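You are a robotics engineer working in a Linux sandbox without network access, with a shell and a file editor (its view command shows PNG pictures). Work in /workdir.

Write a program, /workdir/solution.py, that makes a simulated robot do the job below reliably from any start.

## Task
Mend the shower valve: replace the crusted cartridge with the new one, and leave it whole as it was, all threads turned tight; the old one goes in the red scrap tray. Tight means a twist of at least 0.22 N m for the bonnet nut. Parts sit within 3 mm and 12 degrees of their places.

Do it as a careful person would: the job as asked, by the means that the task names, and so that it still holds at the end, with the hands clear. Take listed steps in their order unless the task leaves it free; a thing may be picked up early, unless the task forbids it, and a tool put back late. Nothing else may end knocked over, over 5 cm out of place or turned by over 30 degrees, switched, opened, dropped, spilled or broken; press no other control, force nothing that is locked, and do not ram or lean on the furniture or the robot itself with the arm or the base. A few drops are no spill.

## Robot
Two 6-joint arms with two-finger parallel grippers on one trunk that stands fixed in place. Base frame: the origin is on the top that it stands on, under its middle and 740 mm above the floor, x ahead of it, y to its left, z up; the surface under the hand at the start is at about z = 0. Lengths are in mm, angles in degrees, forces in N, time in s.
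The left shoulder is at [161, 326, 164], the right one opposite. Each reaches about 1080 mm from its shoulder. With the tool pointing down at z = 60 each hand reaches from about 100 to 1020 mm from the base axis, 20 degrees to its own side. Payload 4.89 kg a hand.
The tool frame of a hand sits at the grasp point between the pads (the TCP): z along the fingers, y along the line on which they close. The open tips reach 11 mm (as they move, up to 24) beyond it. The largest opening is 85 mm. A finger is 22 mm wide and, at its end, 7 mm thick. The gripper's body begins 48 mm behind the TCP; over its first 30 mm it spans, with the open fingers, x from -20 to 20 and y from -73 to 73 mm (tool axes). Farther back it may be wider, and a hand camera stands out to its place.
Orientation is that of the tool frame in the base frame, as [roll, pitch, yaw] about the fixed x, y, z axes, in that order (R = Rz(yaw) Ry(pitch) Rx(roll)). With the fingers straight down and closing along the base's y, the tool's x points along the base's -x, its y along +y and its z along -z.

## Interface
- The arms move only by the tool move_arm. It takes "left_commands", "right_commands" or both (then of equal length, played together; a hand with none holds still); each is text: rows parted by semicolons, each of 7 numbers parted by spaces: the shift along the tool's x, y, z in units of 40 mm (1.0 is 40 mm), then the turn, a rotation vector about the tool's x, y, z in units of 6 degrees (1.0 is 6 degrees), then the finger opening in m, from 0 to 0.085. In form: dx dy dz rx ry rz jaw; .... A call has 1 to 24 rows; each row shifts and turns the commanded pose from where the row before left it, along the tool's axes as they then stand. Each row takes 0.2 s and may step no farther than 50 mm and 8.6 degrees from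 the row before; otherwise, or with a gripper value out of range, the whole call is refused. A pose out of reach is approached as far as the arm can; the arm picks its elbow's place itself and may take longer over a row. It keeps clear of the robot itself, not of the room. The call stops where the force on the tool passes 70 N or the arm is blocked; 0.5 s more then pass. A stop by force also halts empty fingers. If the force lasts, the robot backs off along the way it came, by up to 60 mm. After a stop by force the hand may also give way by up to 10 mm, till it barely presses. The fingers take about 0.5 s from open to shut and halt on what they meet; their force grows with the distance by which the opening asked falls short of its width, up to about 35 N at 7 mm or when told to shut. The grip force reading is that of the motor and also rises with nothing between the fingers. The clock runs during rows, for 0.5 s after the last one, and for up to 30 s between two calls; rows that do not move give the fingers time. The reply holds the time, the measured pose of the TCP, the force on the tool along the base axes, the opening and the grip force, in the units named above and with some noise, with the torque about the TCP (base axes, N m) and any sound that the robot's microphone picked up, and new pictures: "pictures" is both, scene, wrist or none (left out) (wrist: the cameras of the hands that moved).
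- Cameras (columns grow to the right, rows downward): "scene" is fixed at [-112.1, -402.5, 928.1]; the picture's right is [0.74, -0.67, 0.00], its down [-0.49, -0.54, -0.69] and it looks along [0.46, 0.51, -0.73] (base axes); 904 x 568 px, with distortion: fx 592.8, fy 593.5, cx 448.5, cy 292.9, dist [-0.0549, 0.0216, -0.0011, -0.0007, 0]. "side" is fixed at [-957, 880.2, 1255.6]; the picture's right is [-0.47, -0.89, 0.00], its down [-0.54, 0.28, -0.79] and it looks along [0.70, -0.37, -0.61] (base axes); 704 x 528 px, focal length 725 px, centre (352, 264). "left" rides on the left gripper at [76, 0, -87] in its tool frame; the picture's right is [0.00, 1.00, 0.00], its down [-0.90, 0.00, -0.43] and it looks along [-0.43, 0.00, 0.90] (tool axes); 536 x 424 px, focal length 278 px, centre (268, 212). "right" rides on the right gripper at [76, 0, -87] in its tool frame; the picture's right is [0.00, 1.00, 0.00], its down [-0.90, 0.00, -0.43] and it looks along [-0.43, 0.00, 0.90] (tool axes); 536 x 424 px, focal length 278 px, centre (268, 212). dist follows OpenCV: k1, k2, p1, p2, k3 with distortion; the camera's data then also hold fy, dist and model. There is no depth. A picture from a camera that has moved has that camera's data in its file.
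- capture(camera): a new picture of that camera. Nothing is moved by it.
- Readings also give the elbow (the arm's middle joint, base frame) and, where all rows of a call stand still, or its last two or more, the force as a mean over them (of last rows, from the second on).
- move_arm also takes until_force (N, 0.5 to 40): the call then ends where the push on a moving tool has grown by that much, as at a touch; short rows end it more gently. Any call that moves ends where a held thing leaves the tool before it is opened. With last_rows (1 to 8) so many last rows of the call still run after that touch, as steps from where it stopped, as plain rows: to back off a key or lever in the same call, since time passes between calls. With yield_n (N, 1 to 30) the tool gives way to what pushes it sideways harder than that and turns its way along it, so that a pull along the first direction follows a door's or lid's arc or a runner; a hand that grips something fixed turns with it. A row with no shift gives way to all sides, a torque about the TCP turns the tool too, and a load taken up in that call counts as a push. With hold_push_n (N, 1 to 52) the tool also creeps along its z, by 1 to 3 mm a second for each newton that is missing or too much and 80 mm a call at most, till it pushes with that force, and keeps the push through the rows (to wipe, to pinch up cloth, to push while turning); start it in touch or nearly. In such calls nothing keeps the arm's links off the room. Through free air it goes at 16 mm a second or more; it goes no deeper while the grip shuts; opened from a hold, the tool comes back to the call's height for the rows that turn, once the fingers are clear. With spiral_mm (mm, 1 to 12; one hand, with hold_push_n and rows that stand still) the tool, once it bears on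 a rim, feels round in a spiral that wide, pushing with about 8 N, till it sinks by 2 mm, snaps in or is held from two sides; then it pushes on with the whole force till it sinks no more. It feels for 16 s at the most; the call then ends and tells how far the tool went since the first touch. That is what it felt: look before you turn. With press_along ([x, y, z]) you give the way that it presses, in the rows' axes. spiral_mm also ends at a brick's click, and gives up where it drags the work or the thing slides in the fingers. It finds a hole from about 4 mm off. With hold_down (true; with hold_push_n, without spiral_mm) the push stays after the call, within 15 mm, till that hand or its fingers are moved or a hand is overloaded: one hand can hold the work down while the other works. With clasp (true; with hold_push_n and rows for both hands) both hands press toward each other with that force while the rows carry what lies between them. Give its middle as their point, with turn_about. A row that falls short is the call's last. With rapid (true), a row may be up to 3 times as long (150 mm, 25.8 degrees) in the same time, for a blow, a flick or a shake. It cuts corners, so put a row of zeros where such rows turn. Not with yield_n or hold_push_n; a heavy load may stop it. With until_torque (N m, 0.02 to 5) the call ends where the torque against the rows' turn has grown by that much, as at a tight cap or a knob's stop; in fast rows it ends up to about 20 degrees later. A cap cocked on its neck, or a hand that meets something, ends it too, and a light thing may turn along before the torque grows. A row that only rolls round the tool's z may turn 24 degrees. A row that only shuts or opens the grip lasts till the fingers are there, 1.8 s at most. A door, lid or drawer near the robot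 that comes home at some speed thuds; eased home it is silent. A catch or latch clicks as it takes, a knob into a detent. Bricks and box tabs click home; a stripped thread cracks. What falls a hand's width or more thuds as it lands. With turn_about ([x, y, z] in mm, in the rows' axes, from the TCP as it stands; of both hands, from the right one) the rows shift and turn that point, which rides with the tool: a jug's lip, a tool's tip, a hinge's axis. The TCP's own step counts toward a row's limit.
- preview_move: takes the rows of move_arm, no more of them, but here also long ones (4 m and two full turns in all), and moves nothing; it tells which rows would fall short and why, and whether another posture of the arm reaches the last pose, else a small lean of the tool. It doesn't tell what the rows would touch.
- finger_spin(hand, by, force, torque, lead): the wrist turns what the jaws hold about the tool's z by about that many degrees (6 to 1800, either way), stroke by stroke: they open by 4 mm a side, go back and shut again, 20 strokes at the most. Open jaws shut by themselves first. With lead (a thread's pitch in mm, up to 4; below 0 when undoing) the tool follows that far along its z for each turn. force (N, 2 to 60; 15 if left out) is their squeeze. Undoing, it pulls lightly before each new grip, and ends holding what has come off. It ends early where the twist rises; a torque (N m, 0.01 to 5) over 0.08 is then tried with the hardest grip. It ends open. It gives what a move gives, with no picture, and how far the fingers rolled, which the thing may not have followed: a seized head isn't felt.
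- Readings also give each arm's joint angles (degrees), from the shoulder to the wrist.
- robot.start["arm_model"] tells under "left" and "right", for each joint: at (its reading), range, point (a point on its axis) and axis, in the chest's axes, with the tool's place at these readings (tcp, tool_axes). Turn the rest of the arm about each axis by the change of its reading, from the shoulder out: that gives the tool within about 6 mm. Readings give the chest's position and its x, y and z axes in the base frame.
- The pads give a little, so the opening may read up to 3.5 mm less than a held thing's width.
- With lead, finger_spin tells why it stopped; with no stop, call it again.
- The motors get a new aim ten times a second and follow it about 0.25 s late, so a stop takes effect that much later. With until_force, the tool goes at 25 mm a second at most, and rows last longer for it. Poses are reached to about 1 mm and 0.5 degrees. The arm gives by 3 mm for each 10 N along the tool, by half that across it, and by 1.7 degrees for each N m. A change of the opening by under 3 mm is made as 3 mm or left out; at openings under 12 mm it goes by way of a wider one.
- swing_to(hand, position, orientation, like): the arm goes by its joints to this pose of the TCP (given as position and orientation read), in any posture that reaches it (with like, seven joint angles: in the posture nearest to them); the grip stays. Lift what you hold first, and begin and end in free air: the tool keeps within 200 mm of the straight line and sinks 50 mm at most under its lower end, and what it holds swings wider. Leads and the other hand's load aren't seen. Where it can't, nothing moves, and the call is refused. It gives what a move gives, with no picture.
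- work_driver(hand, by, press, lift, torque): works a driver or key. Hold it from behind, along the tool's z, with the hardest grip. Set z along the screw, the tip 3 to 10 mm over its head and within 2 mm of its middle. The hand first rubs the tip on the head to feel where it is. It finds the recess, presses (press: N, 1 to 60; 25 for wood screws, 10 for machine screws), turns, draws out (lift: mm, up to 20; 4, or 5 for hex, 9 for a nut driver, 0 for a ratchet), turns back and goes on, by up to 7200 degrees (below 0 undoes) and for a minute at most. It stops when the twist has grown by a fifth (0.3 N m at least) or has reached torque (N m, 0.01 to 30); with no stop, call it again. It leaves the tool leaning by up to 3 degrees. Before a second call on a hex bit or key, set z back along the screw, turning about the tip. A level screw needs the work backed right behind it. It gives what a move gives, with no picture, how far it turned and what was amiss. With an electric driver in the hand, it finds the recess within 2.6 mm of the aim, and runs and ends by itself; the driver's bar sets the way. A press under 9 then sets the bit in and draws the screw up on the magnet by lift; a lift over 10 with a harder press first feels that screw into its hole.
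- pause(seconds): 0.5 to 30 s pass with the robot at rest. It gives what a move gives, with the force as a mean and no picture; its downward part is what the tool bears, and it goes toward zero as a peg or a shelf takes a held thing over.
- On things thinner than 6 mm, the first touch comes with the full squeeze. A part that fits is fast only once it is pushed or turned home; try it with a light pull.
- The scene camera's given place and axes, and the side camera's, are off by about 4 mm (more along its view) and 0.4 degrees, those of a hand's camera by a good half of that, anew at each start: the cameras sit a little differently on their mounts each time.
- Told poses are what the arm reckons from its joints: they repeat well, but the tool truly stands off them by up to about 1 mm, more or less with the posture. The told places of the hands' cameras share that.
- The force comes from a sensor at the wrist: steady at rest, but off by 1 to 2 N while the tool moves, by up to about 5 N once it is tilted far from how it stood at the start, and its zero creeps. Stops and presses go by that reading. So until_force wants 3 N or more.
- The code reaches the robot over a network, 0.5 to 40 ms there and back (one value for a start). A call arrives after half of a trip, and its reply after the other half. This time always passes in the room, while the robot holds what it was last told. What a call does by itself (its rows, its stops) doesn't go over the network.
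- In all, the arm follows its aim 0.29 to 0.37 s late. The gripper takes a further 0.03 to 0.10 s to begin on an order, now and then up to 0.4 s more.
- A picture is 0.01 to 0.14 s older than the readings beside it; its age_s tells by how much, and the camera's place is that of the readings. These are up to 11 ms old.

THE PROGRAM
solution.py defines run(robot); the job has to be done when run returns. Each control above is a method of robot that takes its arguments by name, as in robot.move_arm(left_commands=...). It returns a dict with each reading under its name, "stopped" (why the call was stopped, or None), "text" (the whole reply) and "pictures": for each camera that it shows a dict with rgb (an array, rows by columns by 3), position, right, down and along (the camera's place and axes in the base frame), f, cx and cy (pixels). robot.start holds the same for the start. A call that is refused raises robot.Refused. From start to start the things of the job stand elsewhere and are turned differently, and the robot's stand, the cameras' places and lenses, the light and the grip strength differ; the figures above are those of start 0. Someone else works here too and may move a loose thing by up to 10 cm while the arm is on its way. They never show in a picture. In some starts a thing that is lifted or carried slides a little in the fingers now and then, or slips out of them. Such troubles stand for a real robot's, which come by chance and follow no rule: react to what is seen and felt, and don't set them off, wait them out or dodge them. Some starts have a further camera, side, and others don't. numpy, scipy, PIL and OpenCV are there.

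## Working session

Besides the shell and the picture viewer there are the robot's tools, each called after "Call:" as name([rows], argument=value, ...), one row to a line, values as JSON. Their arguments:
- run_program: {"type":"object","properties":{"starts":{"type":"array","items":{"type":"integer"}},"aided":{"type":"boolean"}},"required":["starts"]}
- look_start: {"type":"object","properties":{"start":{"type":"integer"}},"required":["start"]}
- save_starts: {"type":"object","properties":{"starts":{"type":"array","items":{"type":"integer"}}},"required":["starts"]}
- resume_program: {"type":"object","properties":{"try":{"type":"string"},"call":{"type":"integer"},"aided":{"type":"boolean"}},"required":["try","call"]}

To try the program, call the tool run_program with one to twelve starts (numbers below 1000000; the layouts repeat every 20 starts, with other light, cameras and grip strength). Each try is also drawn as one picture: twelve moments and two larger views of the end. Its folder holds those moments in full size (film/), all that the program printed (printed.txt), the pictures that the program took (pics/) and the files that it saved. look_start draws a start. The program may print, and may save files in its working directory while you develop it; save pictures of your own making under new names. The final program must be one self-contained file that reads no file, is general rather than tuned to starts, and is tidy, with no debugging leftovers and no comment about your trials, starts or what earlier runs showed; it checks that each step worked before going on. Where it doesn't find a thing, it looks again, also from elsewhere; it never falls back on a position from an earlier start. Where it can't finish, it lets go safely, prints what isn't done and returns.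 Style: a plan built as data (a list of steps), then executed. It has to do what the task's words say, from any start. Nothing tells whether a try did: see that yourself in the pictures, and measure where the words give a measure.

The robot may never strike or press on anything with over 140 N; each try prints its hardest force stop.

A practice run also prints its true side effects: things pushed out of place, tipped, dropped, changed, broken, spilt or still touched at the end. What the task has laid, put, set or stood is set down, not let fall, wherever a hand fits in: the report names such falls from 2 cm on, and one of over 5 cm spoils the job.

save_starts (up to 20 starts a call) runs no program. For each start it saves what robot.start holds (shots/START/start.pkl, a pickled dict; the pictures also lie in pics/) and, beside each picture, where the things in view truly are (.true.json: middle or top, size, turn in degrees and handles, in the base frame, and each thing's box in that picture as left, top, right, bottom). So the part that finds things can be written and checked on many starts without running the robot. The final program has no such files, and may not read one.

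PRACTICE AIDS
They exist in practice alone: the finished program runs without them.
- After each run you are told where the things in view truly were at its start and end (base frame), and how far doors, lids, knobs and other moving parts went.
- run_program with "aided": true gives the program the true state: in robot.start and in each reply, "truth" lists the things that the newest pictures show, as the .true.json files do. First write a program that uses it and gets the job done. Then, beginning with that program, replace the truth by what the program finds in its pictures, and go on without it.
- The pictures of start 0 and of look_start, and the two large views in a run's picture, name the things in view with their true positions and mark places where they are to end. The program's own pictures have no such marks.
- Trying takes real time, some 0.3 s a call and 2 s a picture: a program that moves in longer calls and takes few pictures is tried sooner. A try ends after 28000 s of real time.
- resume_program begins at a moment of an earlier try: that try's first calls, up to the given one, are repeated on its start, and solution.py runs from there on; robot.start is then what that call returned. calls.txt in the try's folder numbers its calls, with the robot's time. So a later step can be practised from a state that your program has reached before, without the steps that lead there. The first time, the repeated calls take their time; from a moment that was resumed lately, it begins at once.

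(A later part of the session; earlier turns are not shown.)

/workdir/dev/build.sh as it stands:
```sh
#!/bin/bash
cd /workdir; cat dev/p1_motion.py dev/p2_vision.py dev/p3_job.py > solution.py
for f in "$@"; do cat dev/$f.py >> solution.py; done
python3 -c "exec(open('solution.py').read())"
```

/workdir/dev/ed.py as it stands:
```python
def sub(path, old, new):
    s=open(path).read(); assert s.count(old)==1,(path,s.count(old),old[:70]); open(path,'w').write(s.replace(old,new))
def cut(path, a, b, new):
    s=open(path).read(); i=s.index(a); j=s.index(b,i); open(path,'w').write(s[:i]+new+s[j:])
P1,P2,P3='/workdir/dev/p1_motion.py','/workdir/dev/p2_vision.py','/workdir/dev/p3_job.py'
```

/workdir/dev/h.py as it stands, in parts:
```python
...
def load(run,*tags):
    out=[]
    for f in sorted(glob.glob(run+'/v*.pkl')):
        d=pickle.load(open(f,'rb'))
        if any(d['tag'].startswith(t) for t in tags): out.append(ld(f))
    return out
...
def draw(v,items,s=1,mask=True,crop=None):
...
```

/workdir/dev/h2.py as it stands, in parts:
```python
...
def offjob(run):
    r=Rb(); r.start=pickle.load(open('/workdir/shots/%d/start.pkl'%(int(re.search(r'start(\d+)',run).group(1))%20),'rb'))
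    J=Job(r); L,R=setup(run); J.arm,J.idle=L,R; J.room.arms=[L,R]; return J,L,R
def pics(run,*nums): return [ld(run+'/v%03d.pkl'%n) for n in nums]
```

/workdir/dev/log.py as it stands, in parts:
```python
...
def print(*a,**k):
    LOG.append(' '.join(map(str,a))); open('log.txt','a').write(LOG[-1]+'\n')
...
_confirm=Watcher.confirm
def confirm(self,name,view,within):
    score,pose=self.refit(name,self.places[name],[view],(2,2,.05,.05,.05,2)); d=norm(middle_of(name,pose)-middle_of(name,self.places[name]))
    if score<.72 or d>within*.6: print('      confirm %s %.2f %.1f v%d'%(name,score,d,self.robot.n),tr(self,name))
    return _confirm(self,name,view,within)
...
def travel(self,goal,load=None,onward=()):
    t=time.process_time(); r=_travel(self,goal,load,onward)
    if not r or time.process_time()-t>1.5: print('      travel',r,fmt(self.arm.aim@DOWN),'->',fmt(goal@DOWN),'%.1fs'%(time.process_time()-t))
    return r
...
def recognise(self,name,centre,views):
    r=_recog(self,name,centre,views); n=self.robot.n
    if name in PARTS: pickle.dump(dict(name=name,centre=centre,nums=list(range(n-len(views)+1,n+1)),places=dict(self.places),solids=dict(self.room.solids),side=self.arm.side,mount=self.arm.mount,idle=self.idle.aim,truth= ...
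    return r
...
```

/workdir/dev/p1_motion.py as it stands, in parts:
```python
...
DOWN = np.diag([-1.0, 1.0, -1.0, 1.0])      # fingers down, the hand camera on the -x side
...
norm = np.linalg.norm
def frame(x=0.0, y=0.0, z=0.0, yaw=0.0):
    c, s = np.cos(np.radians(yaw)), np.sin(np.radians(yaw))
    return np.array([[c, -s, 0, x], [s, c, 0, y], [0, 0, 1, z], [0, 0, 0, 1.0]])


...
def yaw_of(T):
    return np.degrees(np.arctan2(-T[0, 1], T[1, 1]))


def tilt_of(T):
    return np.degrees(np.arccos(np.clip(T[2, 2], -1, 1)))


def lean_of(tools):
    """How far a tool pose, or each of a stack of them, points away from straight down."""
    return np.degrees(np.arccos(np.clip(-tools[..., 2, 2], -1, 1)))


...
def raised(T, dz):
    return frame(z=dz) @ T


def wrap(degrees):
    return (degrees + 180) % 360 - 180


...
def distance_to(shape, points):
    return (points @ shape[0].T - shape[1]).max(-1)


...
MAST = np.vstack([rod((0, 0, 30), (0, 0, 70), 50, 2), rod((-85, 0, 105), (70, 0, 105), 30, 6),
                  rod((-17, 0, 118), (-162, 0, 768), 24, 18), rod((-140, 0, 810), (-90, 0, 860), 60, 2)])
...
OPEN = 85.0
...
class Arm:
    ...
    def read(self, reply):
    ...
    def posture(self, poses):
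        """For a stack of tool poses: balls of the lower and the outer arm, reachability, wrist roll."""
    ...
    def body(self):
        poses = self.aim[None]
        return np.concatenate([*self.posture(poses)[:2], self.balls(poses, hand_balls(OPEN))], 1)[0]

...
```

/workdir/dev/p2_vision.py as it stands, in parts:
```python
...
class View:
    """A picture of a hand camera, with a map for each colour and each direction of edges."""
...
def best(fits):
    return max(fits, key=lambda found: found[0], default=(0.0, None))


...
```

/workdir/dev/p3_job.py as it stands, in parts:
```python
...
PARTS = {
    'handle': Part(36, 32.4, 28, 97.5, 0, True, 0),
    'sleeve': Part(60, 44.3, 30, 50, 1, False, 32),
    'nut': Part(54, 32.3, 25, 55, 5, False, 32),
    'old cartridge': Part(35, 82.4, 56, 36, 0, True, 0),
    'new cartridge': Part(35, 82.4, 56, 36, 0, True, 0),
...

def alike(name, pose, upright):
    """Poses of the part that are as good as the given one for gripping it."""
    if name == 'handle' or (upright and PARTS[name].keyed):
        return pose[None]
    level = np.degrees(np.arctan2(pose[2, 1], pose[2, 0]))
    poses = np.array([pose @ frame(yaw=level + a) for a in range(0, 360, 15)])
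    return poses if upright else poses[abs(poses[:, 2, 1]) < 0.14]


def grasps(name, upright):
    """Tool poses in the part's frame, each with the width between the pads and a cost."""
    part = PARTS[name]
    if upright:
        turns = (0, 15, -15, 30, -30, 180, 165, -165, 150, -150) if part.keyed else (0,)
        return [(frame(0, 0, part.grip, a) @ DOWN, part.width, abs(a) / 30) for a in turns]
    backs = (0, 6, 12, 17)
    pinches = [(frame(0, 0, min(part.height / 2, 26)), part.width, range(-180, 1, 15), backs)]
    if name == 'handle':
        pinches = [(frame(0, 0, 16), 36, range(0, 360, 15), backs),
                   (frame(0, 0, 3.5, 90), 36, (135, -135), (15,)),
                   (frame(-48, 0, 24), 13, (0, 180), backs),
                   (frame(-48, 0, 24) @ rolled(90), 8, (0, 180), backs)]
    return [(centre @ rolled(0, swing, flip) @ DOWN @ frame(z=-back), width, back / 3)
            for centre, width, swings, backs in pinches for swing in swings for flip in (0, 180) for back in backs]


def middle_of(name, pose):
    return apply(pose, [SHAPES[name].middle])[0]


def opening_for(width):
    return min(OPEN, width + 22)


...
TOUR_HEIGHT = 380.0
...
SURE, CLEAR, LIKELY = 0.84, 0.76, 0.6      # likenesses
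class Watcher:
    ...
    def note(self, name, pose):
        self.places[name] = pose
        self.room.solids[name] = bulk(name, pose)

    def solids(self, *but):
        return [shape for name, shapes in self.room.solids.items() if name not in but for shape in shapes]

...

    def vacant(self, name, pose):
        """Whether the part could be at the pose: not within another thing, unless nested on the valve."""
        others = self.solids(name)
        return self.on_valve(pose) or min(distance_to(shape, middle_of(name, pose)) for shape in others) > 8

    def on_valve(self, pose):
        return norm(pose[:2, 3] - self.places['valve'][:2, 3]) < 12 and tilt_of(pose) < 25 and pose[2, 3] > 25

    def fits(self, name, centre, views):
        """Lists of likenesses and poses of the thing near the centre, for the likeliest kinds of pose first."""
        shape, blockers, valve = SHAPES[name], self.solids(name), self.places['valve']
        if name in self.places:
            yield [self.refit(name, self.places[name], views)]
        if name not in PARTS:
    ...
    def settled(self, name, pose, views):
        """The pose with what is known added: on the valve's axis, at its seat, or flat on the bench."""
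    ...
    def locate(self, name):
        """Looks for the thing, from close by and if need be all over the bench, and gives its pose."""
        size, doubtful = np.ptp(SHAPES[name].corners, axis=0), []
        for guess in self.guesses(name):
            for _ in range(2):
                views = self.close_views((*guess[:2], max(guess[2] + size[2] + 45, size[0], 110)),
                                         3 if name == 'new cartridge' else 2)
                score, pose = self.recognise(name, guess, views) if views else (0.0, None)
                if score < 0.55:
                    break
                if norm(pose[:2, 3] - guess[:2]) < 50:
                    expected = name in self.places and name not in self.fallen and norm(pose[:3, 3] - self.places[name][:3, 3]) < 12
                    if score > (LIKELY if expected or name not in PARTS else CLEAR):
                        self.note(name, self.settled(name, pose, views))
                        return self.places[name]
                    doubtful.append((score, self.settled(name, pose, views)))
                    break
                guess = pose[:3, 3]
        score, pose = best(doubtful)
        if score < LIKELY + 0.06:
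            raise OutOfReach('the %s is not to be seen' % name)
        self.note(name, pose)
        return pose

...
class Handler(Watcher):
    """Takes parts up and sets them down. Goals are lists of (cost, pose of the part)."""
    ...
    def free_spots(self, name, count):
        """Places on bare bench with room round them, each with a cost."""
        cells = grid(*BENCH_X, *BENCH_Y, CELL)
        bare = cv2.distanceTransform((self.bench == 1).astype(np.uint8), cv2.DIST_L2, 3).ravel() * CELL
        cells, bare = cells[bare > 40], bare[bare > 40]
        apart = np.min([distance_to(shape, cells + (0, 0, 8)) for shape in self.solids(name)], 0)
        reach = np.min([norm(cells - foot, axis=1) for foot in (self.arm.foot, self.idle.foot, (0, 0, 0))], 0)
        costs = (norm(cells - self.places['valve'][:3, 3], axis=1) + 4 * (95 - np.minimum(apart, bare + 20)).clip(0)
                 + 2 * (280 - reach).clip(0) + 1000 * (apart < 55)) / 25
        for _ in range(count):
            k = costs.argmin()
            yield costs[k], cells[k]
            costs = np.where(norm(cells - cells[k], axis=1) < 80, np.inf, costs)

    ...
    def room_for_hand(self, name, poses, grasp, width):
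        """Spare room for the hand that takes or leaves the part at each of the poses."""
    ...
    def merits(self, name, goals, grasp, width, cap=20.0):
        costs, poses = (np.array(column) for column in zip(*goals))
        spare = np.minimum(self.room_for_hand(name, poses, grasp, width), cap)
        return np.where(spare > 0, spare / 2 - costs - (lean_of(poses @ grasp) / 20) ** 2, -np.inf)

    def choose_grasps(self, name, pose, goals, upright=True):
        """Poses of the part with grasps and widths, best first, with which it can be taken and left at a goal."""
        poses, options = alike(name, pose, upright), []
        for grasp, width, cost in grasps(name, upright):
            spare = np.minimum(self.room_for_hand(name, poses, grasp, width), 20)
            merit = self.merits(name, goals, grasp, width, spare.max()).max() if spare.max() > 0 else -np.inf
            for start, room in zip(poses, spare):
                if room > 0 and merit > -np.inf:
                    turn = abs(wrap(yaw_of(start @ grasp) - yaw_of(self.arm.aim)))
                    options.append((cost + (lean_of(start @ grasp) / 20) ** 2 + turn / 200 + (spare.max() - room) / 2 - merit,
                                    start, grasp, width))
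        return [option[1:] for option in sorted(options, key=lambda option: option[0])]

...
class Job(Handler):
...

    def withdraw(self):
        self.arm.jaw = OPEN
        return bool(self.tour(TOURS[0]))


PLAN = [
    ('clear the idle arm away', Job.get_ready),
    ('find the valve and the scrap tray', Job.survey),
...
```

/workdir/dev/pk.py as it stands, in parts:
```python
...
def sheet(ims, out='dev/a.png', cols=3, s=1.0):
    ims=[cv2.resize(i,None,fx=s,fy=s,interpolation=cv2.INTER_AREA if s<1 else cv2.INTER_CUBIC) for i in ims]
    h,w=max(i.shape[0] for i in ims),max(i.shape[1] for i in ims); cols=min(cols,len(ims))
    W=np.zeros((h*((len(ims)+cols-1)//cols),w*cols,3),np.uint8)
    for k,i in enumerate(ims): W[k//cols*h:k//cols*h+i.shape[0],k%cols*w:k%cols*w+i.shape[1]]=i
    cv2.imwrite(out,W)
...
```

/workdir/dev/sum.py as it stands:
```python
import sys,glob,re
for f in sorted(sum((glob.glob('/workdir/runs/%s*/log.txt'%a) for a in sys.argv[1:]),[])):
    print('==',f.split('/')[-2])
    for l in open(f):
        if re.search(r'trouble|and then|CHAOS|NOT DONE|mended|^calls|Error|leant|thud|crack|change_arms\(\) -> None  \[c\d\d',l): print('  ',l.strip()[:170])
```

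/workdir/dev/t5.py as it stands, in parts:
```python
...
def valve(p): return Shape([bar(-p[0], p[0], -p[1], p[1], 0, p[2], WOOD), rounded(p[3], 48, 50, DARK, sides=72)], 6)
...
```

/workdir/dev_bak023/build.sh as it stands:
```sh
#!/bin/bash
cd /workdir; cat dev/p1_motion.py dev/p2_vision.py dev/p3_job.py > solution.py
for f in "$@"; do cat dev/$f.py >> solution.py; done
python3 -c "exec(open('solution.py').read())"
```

```bash
cd /workdir && cat dev/h.py; grep -n "recognise\|CHAOS\|trouble" runs/028_start8/log.txt | head -40; ls runs/028_start8/case* | head -20
```

```text
import pickle, glob, sys, time, re
exec(open('/workdir/dev/p1_motion.py').read()+open('/workdir/dev/p2_vision.py').read())
sys.path.insert(0,'/workdir/dev'); from pk import ld, sheet, lab
np.set_printoptions(precision=2, suppress=True, linewidth=170)
class Rb: pass
TN={'handle':'lever handle','sleeve':'trim sleeve','nut':'bonnet nut','old cartridge':'crusted cartridge','new cartridge':'new cartridge'}
def setup(run):
    r=Rb(); r.start=pickle.load(open('/workdir/shots/%d/start.pkl'%(int(re.search(r'start(\d+)',run).group(1))%20),'rb'))
    L,R=Arm(r,'left'),Arm(r,'right')
    h=np.radians(45); R.aim=frame(60 + 190 * np.cos(h) - 134 * np.sin(h), -420 + 190 * np.sin(h) + 134 * np.cos(h), 680, 45) @ DOWN
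    for A in (L,R):
        A.mount=np.eye(4); a=np.array([-0.4308,0,0.9025]); a/=norm(a); A.mount[:3,:3]=np.array([[0,1,0],[-a[2],0,a[0]],a]).T; A.mount[:3,3]=[75.6,0,-86.4]
    return L,R
def mk(L,R,d):
    L.read({'left_position':d['p'],'left_orientation':d['o'],'left_ft_force':[0,0,0],'left_torque':[0,0,0],'left_gripper_width':d['w']}); L.aim=L.pose
    v=View(L,dict(rgb=d['bgr'][:,:,::-1],f=d['f'],cx=d['cx'],cy=d['cy']),np.vstack([MAST,R.body(),L.posture(L.pose[None])[0][0]])); v.d=d; return v
def load(run,*tags):
    out=[]
    for f in sorted(glob.glob(run+'/v*.pkl')):
        d=pickle.load(open(f,'rb'))
        if any(d['tag'].startswith(t) for t in tags): out.append(ld(f))
    return out
def tru(d,n):
    t={t['name']:t for t in d['truth']}
    if n=='valve':
        c=t['trim sleeve']['centre']; return frame(c[0],c[1])
    if n=='tray': t=t['red scrap tray']; return frame(*t['top'][:2],0,t['yaw']+90)
    if n=='leaflet': t=t['leaflet']; return frame(*t['centre'][:2],0,t['yaw']+90)@frame(-96)
    t=t[TN[n]]; return frame(*t['centre'][:2], t['centre'][2]-{'handle':16,'sleeve':22,'nut':16}.get(n,41), t['yaw']+90) @ frame({'handle':28,'sleeve':0,'nut':0}.get(n,2))
def draw(v,items,s=1,mask=True,crop=None):
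    im=v.d['bgr'].copy()
    if mask: im[v.open==0]=im[v.open==0]//2+np.uint8([60,0,60])
    im=cv2.resize(im,None,fx=s,fy=s,interpolation=cv2.INTER_CUBIC)
    for n,T in items:
        P=(SHAPES[n] if isinstance(n,str) else n).contour(T,v.eye)[0]
        for u in (v.project(P)+.5)*s-.5:
            if 0<=u[0]<im.shape[1]-1 and 0<=u[1]<im.shape[0]-1: im[int(round(u[1])),int(round(u[0]))]=(255,0,255) if s<2 else (255,255,0)
    if crop: im=im[crop[1]*s:crop[3]*s,crop[0]*s:crop[2]*s]
    return lab(im,v.d['file'][-17:-4]+' '+v.d['tag'])
RUNS=sorted(glob.glob('/workdir/runs/011_*')+glob.glob('/workdir/runs/019_*')+glob.glob('/workdir/runs/020_*'))
def valve_blockers(V): return [drum(V,33,50.5,97),drum(V,20,97,131),block(V,-77,0,-10,10,112,128),block(V,-115,115,-11,11,12,38),block(V,-11,11,-115,115,12,38)]
def calib(run,shape=None):
    L,R=setup(run); D=load(run,'calib'); vs=[mk(L,R,d) for d in D]; V=tru(D[0],'valve')
    V=fit(shape or SHAPES['valve'],V,vs,(5,5,.3,.3,.3,3),V,valve_blockers(V),(10,6,4,2.5,1.5,1.5),True)
    return L,R,V,vs
def resid(shape,T,views,blockers=(),reach=2):
    E=[];W=[]
    for v in views:
        p,st,ln,_,_=shape.contour(T,v.eye); k=v.sees(p)&unblocked(p,v.eye,blockers)
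        if not k.any(): continue
        q,n,tr=v.find_edges(p[k],st[k],reach); E.append(((v.project(p[k])-q)*n).sum(1)); W.append(np.c_[tr,ln[k]])
    E,W=np.concatenate(E),np.concatenate(W)
    return (W[:,0]*W[:,1]*np.exp(-(E/.6)**2)).sum()/W[:,1].sum()
SH={'handle':'handle','sleeve':'sleeve','nut':'nut','new cartridge':'new','old cartridge':'old'}
def table_views(run,L,R,n):
    D=load(run,'look '+SH[n],'over '+SH[n],'at '+SH[n]); k=[i for i,d in enumerate(D) if d['tag'].startswith('look')]
    if len(k)<2: return []
    D=D[k[-2]:]
    try:
        T=[tru(d,n) for d in D]
    except KeyError: return []
    if norm(T[0][:3,3]-T[-1][:3,3])>2: return []
    return [mk(L,R,d) for d in D]
12:    recognise(new cartridge, [ 279.77 -113.37    0.  ], [3]) -> (0.83, <281.8 -104.6 0.6 y-40 t0>)  [c49 v15 11.0s] v15
15:    recognise(handle, [309.79 140.38  97.5 ], [2]) -> (0.93, <310.1 140.1 98.7 y0 t2>)  [c56 v17 0.0s] v17
18:  CHAOS plan {np.str_('old cartridge off'), np.str_('nut off')}
20:    recognise(handle, [419.5  -71.97   0.  ], [2]) -> (0.94, <419.0 -72.9 0.8 y0 t1>)  [c80 v24 0.0s] v24
23:    recognise(sleeve, [309.79 140.38  50.  ], [2]) -> (0.97, <309.8 140.1 50.6 y0 t0>)  [c86 v26 0.0s] v26
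28:    recognise(sleeve, [424. 360.   0.], [2]) -> (0.98, <424.5 359.8 0.5 y0 t0>)  [c110 v33 0.0s] v33
31:    recognise(nut, [309.79 140.38  55.  ], [2]) -> (0.89, <310.4 140.6 55.9 y0 t1>)  [c116 v35 0.0s] v35
36:  CHAOS drop nut off <356.9 -96.4 87.2 y19 t22>
37:  trouble: the held thing left the tool
39:    recognise(nut, [356.93 -96.45   0.  ], [2]) -> (0.43, <327.7 20.0 39.1 y82 t90>)  [c208 v40 7.9s] v40
41:    recognise(nut, [340.  -98.4   0. ], [2]) -> (0.36, <348.3 33.8 34.9 y-29 t56>)  [c226 v46 7.6s] v46
42:    recognise(nut, [  40. -140.    0.], [2]) -> (0.00, <356.9 -96.4 0.0 y19 t0>)  [c232 v48 1.4s] v48
44:    recognise(nut, [337.82 -94.18   0.  ], [2]) -> (0.57, <355.0 -79.6 -5.9 y-4 t3>)  [c260 v57 9.1s] v57
45:    recognise(nut, [ 48.   -11.56   0.  ], [2]) -> (0.00, <356.9 -96.4 0.0 y19 t0>)  [c267 v59 1.4s] v59
46:    recognise(nut, [309.79 140.38   0.  ], [2]) -> (0.55, <354.8 -97.7 0.8 y18 t1>)  [c273 v61 14.5s] v61
47:    recognise(nut, [354.83 -97.66   0.79], [2]) -> (0.38, <313.3 9.7 46.1 y-100 t72>)  [c279 v63 7.2s] v63
49:    recognise(nut, [253.34 416.72   0.  ], [2]) -> (0.11, <312.3 298.2 26.9 y-69 t90>)  [c293 v65 8.6s] v65
51:  trouble: the nut is not to be seen
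55:    recognise(nut, [356.93 -96.45   0.  ], [2]) -> (0.48, <351.3 35.2 36.6 y-32 t51>)  [c317 v71 7.4s] v71
57:    recognise(nut, [336.7  -90.43   0.  ], [2]) -> (0.49, <352.7 -83.1 28.4 y178 t92>)  [c335 v77 8.2s] v77
59:    recognise(nut, [336.4 -89.6   0. ], [2]) -> (0.52, <355.5 -80.4 -6.3 y-1 t3>)  [c363 v86 8.9s] v86
60:    recognise(nut, [453.33 -81.33   0.  ], [2]) -> (0.40, <357.5 46.4 32.9 y-61 t43>)  [c369 v88 7.0s] v88
61:    recognise(nut, [310.08 139.91   0.  ], [2]) -> (0.25, <330.6 56.9 44.3 y-180 t180>)  [c375 v90 14.1s] v90
62:    recognise(nut, [253.34 416.72   0.  ], [2]) -> (0.06, <332.5 397.3 31.0 y167 t90>)  [c381 v92 8.9s] v92
64:  trouble: the nut is not to be seen
68:    recognise(nut, [356.93 -96.45   0.  ], [2]) -> (0.29, <287.7 7.1 39.3 y-112 t72>)  [c400 v97 7.9s] v97
70:    recognise(nut, [341.6  -99.73   0.  ], [2]) -> (0.31, <287.1 17.0 39.0 y93 t90>)  [c418 v103 7.7s] v103
72:    recognise(nut, [337.82 -94.18   0.  ], [2]) -> (0.53, <354.2 -79.0 -5.3 y1 t5>)  [c446 v112 8.6s] v112
73:    recognise(nut, [ 51.2 -11.2   0. ], [2]) -> (0.00, <356.9 -96.4 0.0 y19 t0>)  [c454 v114 1.5s] v114
75:    recognise(nut, [-24. 740.   0.], [2]) -> (0.07, <87.2 798.7 27.0 y17 t90>)  [c462 v116 1.7s] v116
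76:    recognise(nut, [310.12 140.49   0.  ], [2]) -> (0.32, <334.7 54.1 52.9 y-50 t132>)  [c469 v118 12.9s] v118
78:    recognise(nut, [253.34 416.72   0.  ], [2]) -> (0.06, <168.4 445.3 0.0 y-0 t0>)  [c483 v120 8.5s] v120
80:  trouble: the nut is not to be seen
84:    recognise(nut, [356.93 -96.45   0.  ], [2]) -> (0.40, <346.2 36.0 33.2 y-26 t67>)  [c508 v126 8.1s] v126
86:    recognise(nut, [336.7  -90.43   0.  ], [2]) -> (0.23, <357.0 -95.8 -0.4 y19 t1>)  [c526 v132 8.5s] v132
88:    recognise(nut, [336.84 -91.37   0.  ], [2]) -> (0.44, <347.5 -76.9 26.9 y-106 t90>)  [c554 v141 8.4s] v141
89:    recognise(nut, [453.33 -81.33   0.  ], [2]) -> (0.42, <358.6 43.7 33.8 y-59 t45>)  [c560 v143 7.1s] v143
90:    recognise(nut, [310.03 139.86   0.  ], [2]) -> (0.27, <309.0 140.4 57.5 y1 t0>)  [c566 v145 14.1s] v145
91:    recognise(nut, [253.34 416.72   0.  ], [2]) -> (0.05, <300.5 299.5 27.0 y-75 t90>)  [c572 v147 9.0s] v147
93:  trouble: the nut is not to be seen
runs/028_start8/case015.pkl
runs/028_start8/case017.pkl
runs/028_start8/case024.pkl
runs/028_start8/case026.pkl
runs/028_start8/case033.pkl
runs/028_start8/case035.pkl
runs/028_start8/case040.pkl
runs/028_start8/case046.pkl
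runs/028_start8/case048.pkl
runs/028_start8/case057.pkl
runs/028_start8/case059.pkl
runs/028_start8/case061.pkl
runs/028_start8/case063.pkl
runs/028_start8/case065.pkl
runs/028_start8/case071.pkl
runs/028_start8/case077.pkl
runs/028_start8/case086.pkl
runs/028_start8/case088.pkl
runs/028_start8/case090.pkl
runs/028_start8/case092.pkl
```

```bash
cd /workdir && cat > dev/h3.py <<'EOF'
exec(open('/workdir/dev/h2.py').read())
import os
def loadcase(f):
    c=pickle.load(open(f,'rb')); run=os.path.dirname(f)
    J,L,R=offjob(run)
    A,B=(L,R) if c['side']=='left' else (R,L)
    J.arm,J.idle=A,B; B.aim=c['idle']; A.mount=c['mount']
    J.places=dict(c['places']); J.room.solids=dict(c['solids'])
    if c['fallen']: J.fallen.add(c['name'])
    vs=[]
    for d in pics(run,*c['nums']):
        s=A.side
        A.read({s+'_position':d['p'],s+'_orientation':d['o'],s+'_ft_force':[0,0,0],s+'_torque':[0,0,0],s+'_gripper_width':d['w']}); A.aim=A.pose
        v=View(A,dict(rgb=d['bgr'][:,:,::-1],f=d['f'],cx=d['cx'],cy=d['cy']),np.vstack([MAST,B.body(),A.posture(A.pose[None])[0][0]])); v.d=d; vs.append(v)
    return J,c,vs
def fmt(x):
    return 'None' if x is None else '<%.1f %.1f %.1f y%.0f t%.0f>'%(*x[:3,3],yaw_of(x),tilt_of(x))
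EOF
cat > /tmp/t.py <<'EOF'
exec(open('/workdir/dev/h3.py').read())
J,c,vs=loadcase('/workdir/runs/028_start8/case040.pkl')
print(c['truth'], {k:fmt(v) for k,v in J.places.items()})
print([t for t in vs[0].d['truth'] if 'handle' in t['name'] or 'new' in t['name']])
for fits in J.fits('nut',c['centre'],vs):
    s,p=best(fits)
    if p is not None: print('%.2f'%s,fmt(p),middle_of('nut',p),J.vacant('nut',p))
sheet([draw(v,[('handle',J.places['handle'])],2) for v in vs],cols=2,s=.7)
EOF
python3 /tmp/t.py
```

```text
{'name': 'bonnet nut', 'centre': [345.0, -81.0, 24.0], 'size': [54.0, 54.0, 32.0], 'yaw': -84.0, 'tilt': 19, 'foot_top_z': [-2.0, 50.0]} {'valve': '<309.8 140.4 0.0 y0 t0>', 'tray': '<253.3 416.7 0.0 y172 t0>', 'leaflet': '<495.0 260.7 0.0 y-16 t0>', 'old cartridge': '<309.8 140.4 36.0 y0 t0>', 'nut': '<356.9 -96.4 0.0 y19 t0>', 'sleeve': '<424.8 360.2 0.0 y0 t0>', 'handle': '<419.1 -72.0 0.0 y0 t0>', 'new cartridge': '<281.8 -104.8 0.0 y-41 t0>'}
[{'name': 'new cartridge', 'centre': [280.0, -104.0, 41.0], 'size': [35.0, 39.0, 82.0], 'yaw': -131.0, 'tilt': 0, 'foot_top_z': [0.0, 82.0]}, {'name': 'lever handle', 'centre': [400.0, -66.0, 12.0], 'size': [36.0, 92.0, 32.0], 'yaw': -97.0, 'tilt': 17, 'foot_top_z': [-17.0, 41.0]}]
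0.22 <359.6 -95.3 -0.4 y18 t5> [358.31 -95.64  15.68] True
0.91 <349.3 -80.8 8.0 y-3 t16> [345.05 -81.87  23.55] False
0.61 <339.3 -96.5 26.8 y70 t94> [344.73 -81.36  25.81] False
0.65 <343.5 -82.2 36.3 y180 t174> [345.24 -81.89  20.25] False
0.26 <329.2 36.3 11.9 y-2 t0> [329.24  36.34  28.08] True
0.43 <327.7 20.0 39.1 y82 t90> [329.88  36.04  39.09] True
0.24 <292.6 36.0 44.3 y177 t180> [292.54  36.02  28.11] False
0.92 <350.1 -79.3 9.3 y-22 t18> [345.31 -81.13  24.61] False
0.86 <352.4 -77.2 12.3 y-6 t27> [345.93 -80.74  26.69] False
0.57 <356.4 -84.5 22.5 y-38 t70> [342.14 -79.6   28.13] False
0.63 <327.5 -79.3 34.8 y-165 t111> [342.48 -80.97  29.06] False
0.64 <356.6 -79.7 40.0 y36 t136> [345.44 -80.73  28.42] False
0.67 <342.2 -84.4 37.0 y-80 t162> [346.13 -81.37  21.6 ] False
0.32 <327.0 42.9 25.7 y72 t23> [327.56  36.54  40.54] False
0.32 <288.0 -1.8 38.9 y-116 t50> [288.03  10.57  49.3 ] True
0.44 <284.1 30.5 41.1 y169 t76> [299.79  31.21  45.  ] False
0.43 <330.1 18.5 49.6 y-88 t102> [332.79  34.07  46.09] True
0.36 <278.2 15.0 51.6 y-103 t133> [286.55  23.48  40.71] True
0.34 <285.7 18.6 56.6 y-99 t152> [290.55  24.6   42.35] True
```

View /workdir/dev/a.png

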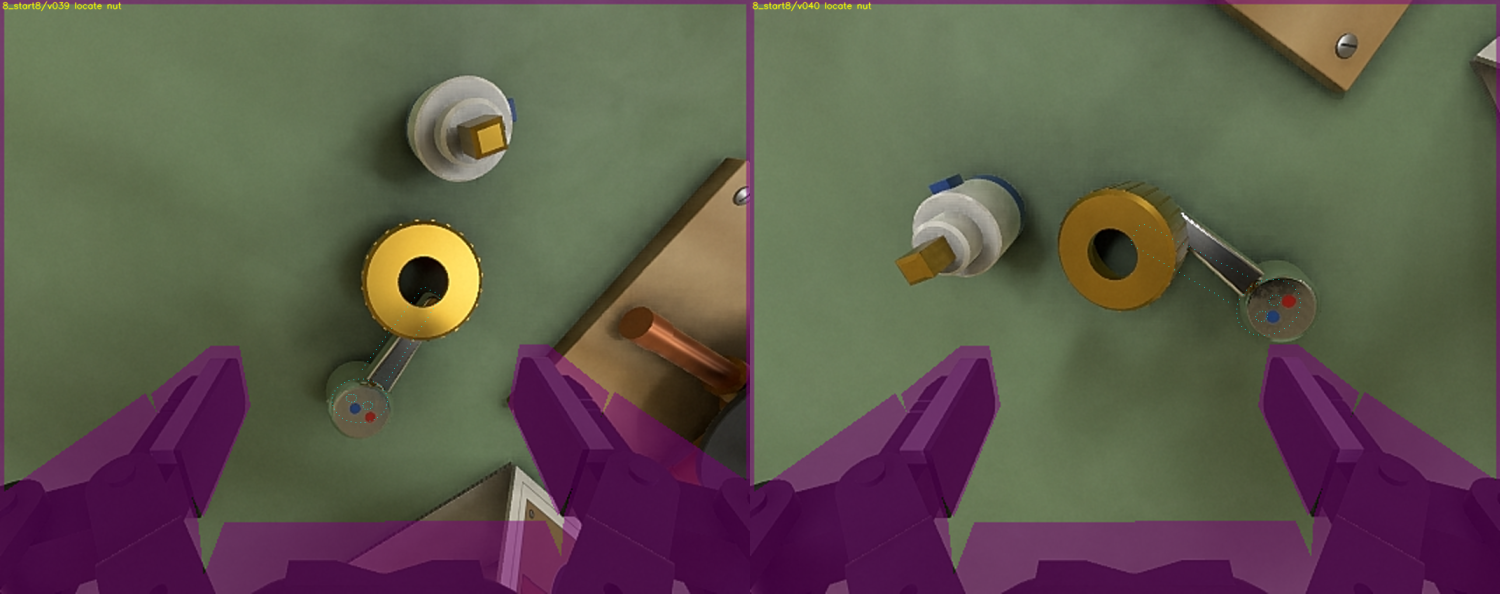

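```bash
cd /workdir && cat > /tmp/e.py <<'EOF'
exec(open('/workdir/dev/ed.py').read())
cut(P3,"    def vacant(self","    def on_valve",'''    def vacant(self, name, pose):
        """Whether a part could be at the pose: not within another thing, unless nested on the valve."""
        if name not in PARTS or self.on_valve(pose):
            return True
        middle = middle_of(name, pose)
        return (min(distance_to(shape, middle) for shape in self.solids(*PARTS, 'strays')) > 8
                and all(norm(middle_of(other, self.places[other]) - middle) > 20 for other in self.loose(name)))

    def loose(self, *but):
        """The names of the parts that are off the valve."""
        return [name for name in PARTS if name in self.places and name not in but and not self.on_valve(self.places[name])]

''')
sub(P3,'''                    if score > (LIKELY if expected or name not in PARTS else CLEAR):
                        self.note(name, self.settled(name, pose, views))
                        return self.places[name]
''','''                    if score > (LIKELY if expected or name not in PARTS else CLEAR):
                        self.note(name, self.settled(name, pose, views))
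                        if name in self.fallen:
                            self.review_neighbours(name, views)
                        return self.places[name]
''')
sub(P3,'''    def confirm(self''','''    def review_neighbours(self, name, views):
        """Notes anew the parts that a falling one may have struck."""
        for other in self.loose(name):
            place = self.places[other][:3, 3]
            if norm(place - self.places[name][:3, 3]) < 130:
                score, pose = self.recognise(other, place, views)
                if score > CLEAR:
                    self.note(other, self.settled(other, pose, views))

    def confirm(self''')
sub(P3,'''        costs = (norm(cells - self.places['valve'][:3, 3], axis=1) + 4 * (95 - np.minimum(apart, bare + 20)).clip(0)
                 + 2 * (280 - reach).clip(0) + 1000 * (apart < 55)) / 25
''','''        costs = (norm(cells - valve, axis=1) + 4 * (95 - np.minimum(apart, bare + 20)).clip(0)
                 + 2 * (280 - reach).clip(0) + 1000 * (apart < 55)) / 25
        for other in self.loose(name) + ['tray']:       # nothing should have to be carried over another part
            place = middle_of(other, self.places[other]) * (1, 1, 0)
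            costs += (90 - np.minimum(off_line(place, valve, cells), off_line(cells, valve, place))).clip(0) / 12
''')
sub(P3,'''        cells, bare = cells[bare > 40], bare[bare > 40]
''','''        cells, bare, valve = cells[bare > 40], bare[bare > 40], self.places['valve'][:3, 3]
''')
sub(P3,'''def opening_for(width):''','''def off_line(points, a, b):
    """How far the points are from the stretch between a and b."""
    share = (((points - a) * (b - a)).sum(-1) / (((b - a) ** 2).sum(-1) + 1)).clip(0, 1)
    return norm(a + share[..., None] * (b - a) - points, axis=-1)


def opening_for(width):''')
cut(P3,"    def withdraw(self)","PLAN = [",'''    def withdraw(self):
        arm = self.arm
        arm.jaw = OPEN
        return any(self.travel(raised(arm.aim, height - arm.aim[2, 3])) for height in (TOUR_HEIGHT, 300, 250))


''')
EOF
python3 /tmp/e.py && cat >> dev/log.py <<'EOF'
_park=Handler.parking
def parking(self,name,pose):
    pickle.dump(dict(name=name,pose=pose,bench=self.bench,places=dict(self.places),solids=dict(self.room.solids),walls=self.room.walls,side=self.arm.side,aim=self.arm.aim,idle=self.idle.aim),open('park%03d.pkl'%self.robot.n,'wb'))
    return _park(self,name,pose)
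Handler.parking=parking
EOF
dev/build.sh spy log
```

```text
(no output)
```

Call:
run_program(starts=[1], aided=true)

```text
start 1: the program ran to its end; ended at 695 s after 393 calls; force stops 0; side effects: none; picture: runs/029_start1/film.png
truly, at the start (base frame, mm): new cartridge middle [259.0, -267.0, 41.0], turned 6.0 degrees; lever handle middle [282.0, -10.0, 113.0], turned -90.0 degrees; trim sleeve middle [310.0, -10.0, 72.0], turned -90.0 degrees; red scrap tray top [263.0, 282.0, 4.0], turned -117.0 degrees; leaflet middle [555.0, 126.0, 133.0], turned -80.0 degrees; green coil middle [510.0, 530.0, 14.0], turned -173.0 degrees
truly, at the end (base frame, mm): new cartridge middle [308.0, -10.0, 77.0], turned -89.0 degrees; lever handle middle [282.0, -10.0, 114.0], turned -90.0 degrees; trim sleeve middle [310.0, -10.0, 72.0], turned 83.0 degrees; crusted cartridge middle [262.0, 281.0, 45.0], turned -27.0 degrees; red scrap tray top [263.0, 282.0, 4.0], turned -117.0 degrees; leaflet middle [555.0, 126.0, 133.0], turned -80.0 degrees
the valve is mended | calls 393 time 695.3 cpu 34 | troubles 0
```

```bash
cd /workdir && cat > /tmp/e.py <<'EOF'
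exec(open('/workdir/dev/ed.py').read())
cut(P3,"def alike(name","def grasps(",'''def alike(name, pose):
    """Poses of a tipped part that are as good as the given one for gripping it."""
    if name == 'handle':
        return pose[None]
    level = np.degrees(np.arctan2(pose[2, 1], pose[2, 0]))
    poses = np.array([pose @ frame(yaw=level + a) for a in range(0, 360, 15)])
    return poses[abs(poses[:, 2, 1]) < 0.14]


''')
sub(P3,'''if part.keyed else (0,)
        return [(frame(0, 0, part.grip, a) @ DOWN, part.width, abs(a) / 30) for a in turns]''','''if part.keyed else range(0, 360, 15)
        return [(frame(0, 0, part.grip, a) @ DOWN, part.width, part.keyed * abs(a) / 30) for a in turns]''')
sub(P3,'''        poses, options = alike(name, pose, upright), []
        for grasp, width, cost in grasps(name, upright):
            spare = np.minimum(self.room_for_hand(name, poses, grasp, width), 20)
            merit = self.merits(name, goals, grasp, width, spare.max()).max() if spare.max() > 0 else -np.inf
            for start, room in zip(poses, spare):
                if room > 0 and merit > -np.inf:
                    turn = abs(wrap(yaw_of(start @ grasp) - yaw_of(self.arm.aim)))
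                    options.append((cost + (lean_of(start @ grasp) / 20) ** 2 + turn / 200 + (spare.max() - room) / 2 - merit,
                                    start, grasp, width))
''','''        poses, options = pose[None] if upright else alike(name, pose), []
        for grasp, width, cost in grasps(name, upright):
            spare = np.minimum(self.room_for_hand(name, poses, grasp, width), 20)
            merit = self.merits(name, goals, grasp, width, spare.max()).max() if spare.max() > 0 else -np.inf
            for start, room in zip(poses, spare):
                if room > 0 and merit > -np.inf:
                    turn = abs(wrap(yaw_of(start @ grasp) - yaw_of(self.arm.aim)))
                    price = cost + (lean_of(start @ grasp) / 20) ** 2 + turn / 200 + (spare.max() - room) / 2
                    options.append((price - merit, start, grasp, width))
''')
EOF
python3 /tmp/e.py && dev/build.sh spy log; grep -n "choose_grasps\|lower" runs/029_start1/log.txt
```

```text
17:    choose_grasps(handle, <310.4 -10.0 97.5 y0 t0>, [60]) -> [9]  [c55 v17 0.5s] tool <310.4 -10.0 125.5 y0 t0> w36
18:    lower(-6.00, 5) -> True  [c70 v21 0.0s] at <395.6 -224.6 -0.2 y0 t0> F [0.5 0.4 1.4]
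24:    choose_grasps(sleeve, <310.4 -10.0 50.0 y0 t0>, [60]) -> [21]  [c85 v26 0.1s] tool <310.4 -10.0 80.0 y0 t0> w60
26:    lower(-6.00, 5) -> True  [c100 v30 0.0s] at <512.6 -192.7 -0.3 y0 t0> F [0.4 0.9 1.3]
32:    choose_grasps(nut, <310.4 -10.0 55.0 y0 t0>, [60]) -> [21]  [c115 v35 0.1s] tool <310.4 -10.0 80.0 y0 t0> w54
34:    lower(-6.00, 5) -> True  [c181 v39 0.0s] at <376.1 183.7 -1.1 y-0 t0> F [0.8 0.7 1.5]
42:    choose_grasps(old cartridge, <310.4 -10.0 36.0 y0 t0>, [180]) -> [9]  [c202 v46 1.3s] tool <310.4 -10.0 92.0 y0 t0> w35
43:    lower(-2.00, 5) -> True  [c217 v50 0.0s] at <263.0 283.1 4.2 y63 t0> F [0.7 0.9 2.2]
51:    choose_grasps(new cartridge, <258.6 -264.9 0.0 y95 t0>, [1]) -> [7]  [c242 v58 0.0s] tool <258.6 -264.9 56.0 y95 t0> w35
52:    lower(31.00, 10) -> True  [c258 v62 0.0s] at <310.2 -10.7 36.2 y0 t0> F [0.4 0.5 1.2]
55:    choose_grasps(new cartridge, <310.4 -10.0 36.0 y0 t0>, [1]) -> [9]  [c269 v65 0.1s] tool <310.4 -10.0 92.0 y0 t0> w35
60:    choose_grasps(nut, <376.5 184.2 0.0 y0 t0>, [12]) -> [22]  [c280 v67 0.0s] tool <376.5 184.2 25.0 y130 t0> w54
61:    lower(55.00, 10) -> True  [c295 v71 0.0s] at <310.2 -10.0 60.2 y0 t0> F [0.6 1.2 1.1]
64:    choose_grasps(nut, <310.4 -10.0 61.3 y0 t0>, [1]) -> [21]  [c303 v73 0.0s] tool <310.4 -10.0 86.3 y-90 t0> w54
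69:    choose_grasps(nut, <310.4 -10.0 61.3 y0 t0>, [1]) -> [21]  [c317 v75 0.0s] tool <310.4 -10.0 86.3 y-105 t0> w54
74:    choose_grasps(sleeve, <512.1 -192.6 0.0 y0 t0>, [12]) -> [21]  [c328 v77 0.0s] tool <512.1 -192.6 30.0 y-174 t0> w60
75:    lower(46.00, 10) -> True  [c343 v81 0.0s] at <309.9 -10.3 51.4 y0 t0> F [0.2 1.  1.9]
78:    choose_grasps(sleeve, <310.4 -10.0 50.0 y0 t0>, [1]) -> [21]  [c351 v83 0.0s] tool <310.4 -10.0 80.0 y90 t0> w60
84:    choose_grasps(handle, <395.2 -224.7 0.0 y0 t0>, [1]) -> [9]  [c363 v85 0.1s] tool <395.2 -224.7 28.0 y0 t0> w36
85:    lower(92.50, 10) -> True  [c378 v89 0.0s] at <309.7 -10.4 98.2 y-0 t0> F [0.4 0.7 1.8]
88:    choose_grasps(handle, <310.4 -10.0 97.5 y0 t0>, [1]) -> [9]  [c386 v91 0.1s] tool <310.4 -10.0 125.5 y0 t0> w36
```

Call:
run_program(starts=[2,3,4,5,6,7], aided=true)

```text
start 2: the program ran to its end; ended at 695 s after 409 calls; force stops 0; side effects: none; picture: runs/030_start2/film.png
truly, at the start (base frame, mm): new cartridge middle [171.0, -232.0, 41.0], turned -34.0 degrees; lever handle middle [282.0, -10.0, 113.0], turned -90.0 degrees; trim sleeve middle [310.0, -10.0, 72.0], turned -90.0 degrees; red scrap tray top [409.0, 221.0, 4.0], turned -107.0 degrees; leaflet middle [597.0, -103.0, 133.0], turned -98.0 degrees; scrap tray middle [409.0, 221.0, 15.0], turned -107.0 degrees; green coil middle [510.0, 530.0, 14.0], turned -173.0 degrees
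truly, at the end (base frame, mm): new cartridge middle [308.0, -10.0, 77.0], turned -91.0 degrees; lever handle middle [281.0, -10.0, 114.0], turned -91.0 degrees; trim sleeve middle [310.0, -10.0, 72.0], turned -89.0 degrees; crusted cartridge middle [411.0, 219.0, 45.0], turned 13.0 degrees; red scrap tray top [409.0, 221.0, 4.0], turned -107.0 degrees; leaflet middle [597.0, -103.0, 133.0], turned -98.0 degrees; scrap tray middle [409.0, 221.0, 15.0], turned -107.0 degrees
the valve is mended | calls 409 time 695.3 cpu 51 | troubles 1

start 3: the program ran to its end; ended at 741 s after 409 calls; force stops 0; side effects: none; picture: runs/030_start3/film.png
truly, at the start (base frame, mm): new cartridge middle [341.0, -224.0, 41.0], turned -160.0 degrees; lever handle middle [232.0, -60.0, 113.0], turned -90.0 degrees; trim sleeve middle [260.0, -60.0, 72.0], turned -90.0 degrees; red scrap tray top [183.0, 205.0, 4.0], turned -105.0 degrees; leaflet middle [585.0, -44.0, 133.0], turned -97.0 degrees
truly, at the end (base frame, mm): new cartridge middle [258.0, -60.0, 77.0], turned -90.0 degrees; lever handle middle [232.0, -60.0, 114.0], turned -90.0 degrees; trim sleeve middle [260.0, -60.0, 72.0], turned -90.0 degrees; crusted cartridge middle [185.0, 206.0, 45.0], turned 136.0 degrees; red scrap tray top [183.0, 205.0, 4.0], turned -105.0 degrees; leaflet middle [585.0, -44.0, 133.0], turned -97.0 degrees
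the valve is mended | calls 409 time 741.0 cpu 59 | troubles 1

start 4: the program ran to its end; ended at 966 s after 552 calls; force stops 0; side effects: none; picture: runs/030_start4/film.png
truly, at the start (base frame, mm): new cartridge middle [324.0, -23.0, 41.0], turned 62.0 degrees; lever handle middle [282.0, 190.0, 113.0], turned -90.0 degrees; trim sleeve middle [310.0, 190.0, 72.0], turned -90.0 degrees; red scrap tray top [329.0, 474.0, 4.0], turned -103.0 degrees; leaflet middle [525.0, 131.0, 133.0], turned -101.0 degrees; green coil middle [510.0, 730.0, 14.0], turned -173.0 degrees; scrap tray middle [329.0, 474.0, 15.0], turned -103.0 degrees
truly, at the end (base frame, mm): new cartridge middle [308.0, 190.0, 77.0], turned -90.0 degrees; lever handle middle [282.0, 190.0, 114.0], turned -91.0 degrees; trim sleeve middle [310.0, 190.0, 72.0], turned 9.0 degrees; crusted cartridge middle [331.0, 472.0, 45.0], turned -43.0 degrees; red scrap tray top [329.0, 474.0, 4.0], turned -103.0 degrees; leaflet middle [525.0, 131.0, 133.0], turned -101.0 degrees
the valve is mended | calls 552 time 966.2 cpu 98 | troubles 3

start 5: the program ran to its end; ended at 708 s after 395 calls; force stops 0; side effects: none; picture: runs/030_start5/film.png
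truly, at the start (base frame, mm): new cartridge middle [375.0, -76.0, 41.0], turned -30.0 degrees; lever handle middle [281.0, 190.0, 113.0], turned -90.0 degrees; trim sleeve middle [310.0, 190.0, 72.0], turned -90.0 degrees; red scrap tray top [328.0, 459.0, 4.0], turned -72.0 degrees; scrap tray middle [328.0, 459.0, 15.0], turned -72.0 degrees; leaflet middle [604.0, 324.0, 133.0], turned -83.0 degrees; green coil middle [510.0, 731.0, 14.0], turned -173.0 degrees
truly, at the end (base frame, mm): new cartridge middle [308.0, 190.0, 77.0], turned -92.0 degrees; lever handle middle [282.0, 190.0, 113.0], turned -90.0 degrees; trim sleeve middle [310.0, 190.0, 72.0], turned -97.0 degrees; crusted cartridge middle [329.0, 462.0, 45.0], turned 175.0 degrees; red scrap tray top [328.0, 459.0, 4.0], turned -72.0 degrees; leaflet middle [604.0, 324.0, 133.0], turned -83.0 degrees
the valve is mended | calls 395 time 708.2 cpu 41 | troubles 0

start 6: the program ran to its end; ended at 756 s after 452 calls; force stops 0; side effects: none; picture: runs/030_start6/film.png
truly, at the start (base frame, mm): new cartridge middle [213.0, -90.0, 41.0], turned -89.0 degrees; lever handle middle [282.0, 90.0, 113.0], turned -90.0 degrees; trim sleeve middle [310.0, 90.0, 72.0], turned -90.0 degrees; red scrap tray top [227.0, 349.0, 4.0], turned -114.0 degrees; leaflet middle [616.0, 54.0, 133.0], turned -99.0 degrees; green coil middle [510.0, 630.0, 14.0], turned -173.0 degrees
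truly, at the end (base frame, mm): new cartridge middle [309.0, 90.0, 77.0], turned -89.0 degrees; lever handle middle [282.0, 90.0, 114.0], turned -90.0 degrees; trim sleeve middle [310.0, 90.0, 72.0], turned -91.0 degrees; crusted cartridge middle [264.0, 333.0, 45.0], turned 66.0 degrees; red scrap tray top [227.0, 349.0, 4.0], turned -114.0 degrees; leaflet middle [616.0, 54.0, 133.0], turned -99.0 degrees
the valve is mended | calls 452 time 756.3 cpu 48 | troubles 1

start 7: the program ran to its end; ended at 730 s after 392 calls; force stops 0; side effects: none; picture: runs/030_start7/film.png
truly, at the start (base frame, mm): new cartridge middle [184.0, -289.0, 41.0], turned -1.0 degrees; lever handle middle [282.0, -10.0, 113.0], turned -90.0 degrees; trim sleeve middle [310.0, -10.0, 72.0], turned -90.0 degrees; red scrap tray top [279.0, 267.0, 4.0], turned -110.0 degrees; leaflet middle [569.0, 38.0, 133.0], turned -82.0 degrees; green coil middle [510.0, 531.0, 14.0], turned -173.0 degrees
truly, at the end (base frame, mm): new cartridge middle [308.0, -10.0, 77.0], turned -89.0 degrees; lever handle middle [281.0, -10.0, 114.0], turned -90.0 degrees; trim sleeve middle [310.0, -10.0, 72.0], turned -90.0 degrees; crusted cartridge middle [280.0, 266.0, 45.0], turned -50.0 degrees; red scrap tray top [279.0, 267.0, 4.0], turned -110.0 degrees; leaflet middle [569.0, 38.0, 133.0], turned -82.0 degrees
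the valve is mended | calls 392 time 730.2 cpu 45 | troubles 0
```

```bash
cd /workdir && python3 dev/sum.py 030
```

```text
== 030_start2
   trouble: the nut is no longer where it was
   the valve is mended
   calls 409 time 695.3 cpu 51
== 030_start3
   trouble: the nut is no longer where it was
   the valve is mended
   calls 409 time 741.0 cpu 59
== 030_start4
   trouble: stopped in row 5 (left hand): the held thing left the tool; the commanded pose is now the measured one
   trouble: stopped in row 9 (left hand): the held thing left the tool; the commanded pose is now the measured one
   trouble: the sleeve has slid in the fingers
   the valve is mended
   calls 552 time 966.2 cpu 98
== 030_start5
   the valve is mended
   calls 395 time 708.2 cpu 41
== 030_start6
   trouble: the sleeve is no longer where it was
   the valve is mended
   calls 452 time 756.3 cpu 48
== 030_start7
   the valve is mended
   calls 392 time 730.2 cpu 45
```

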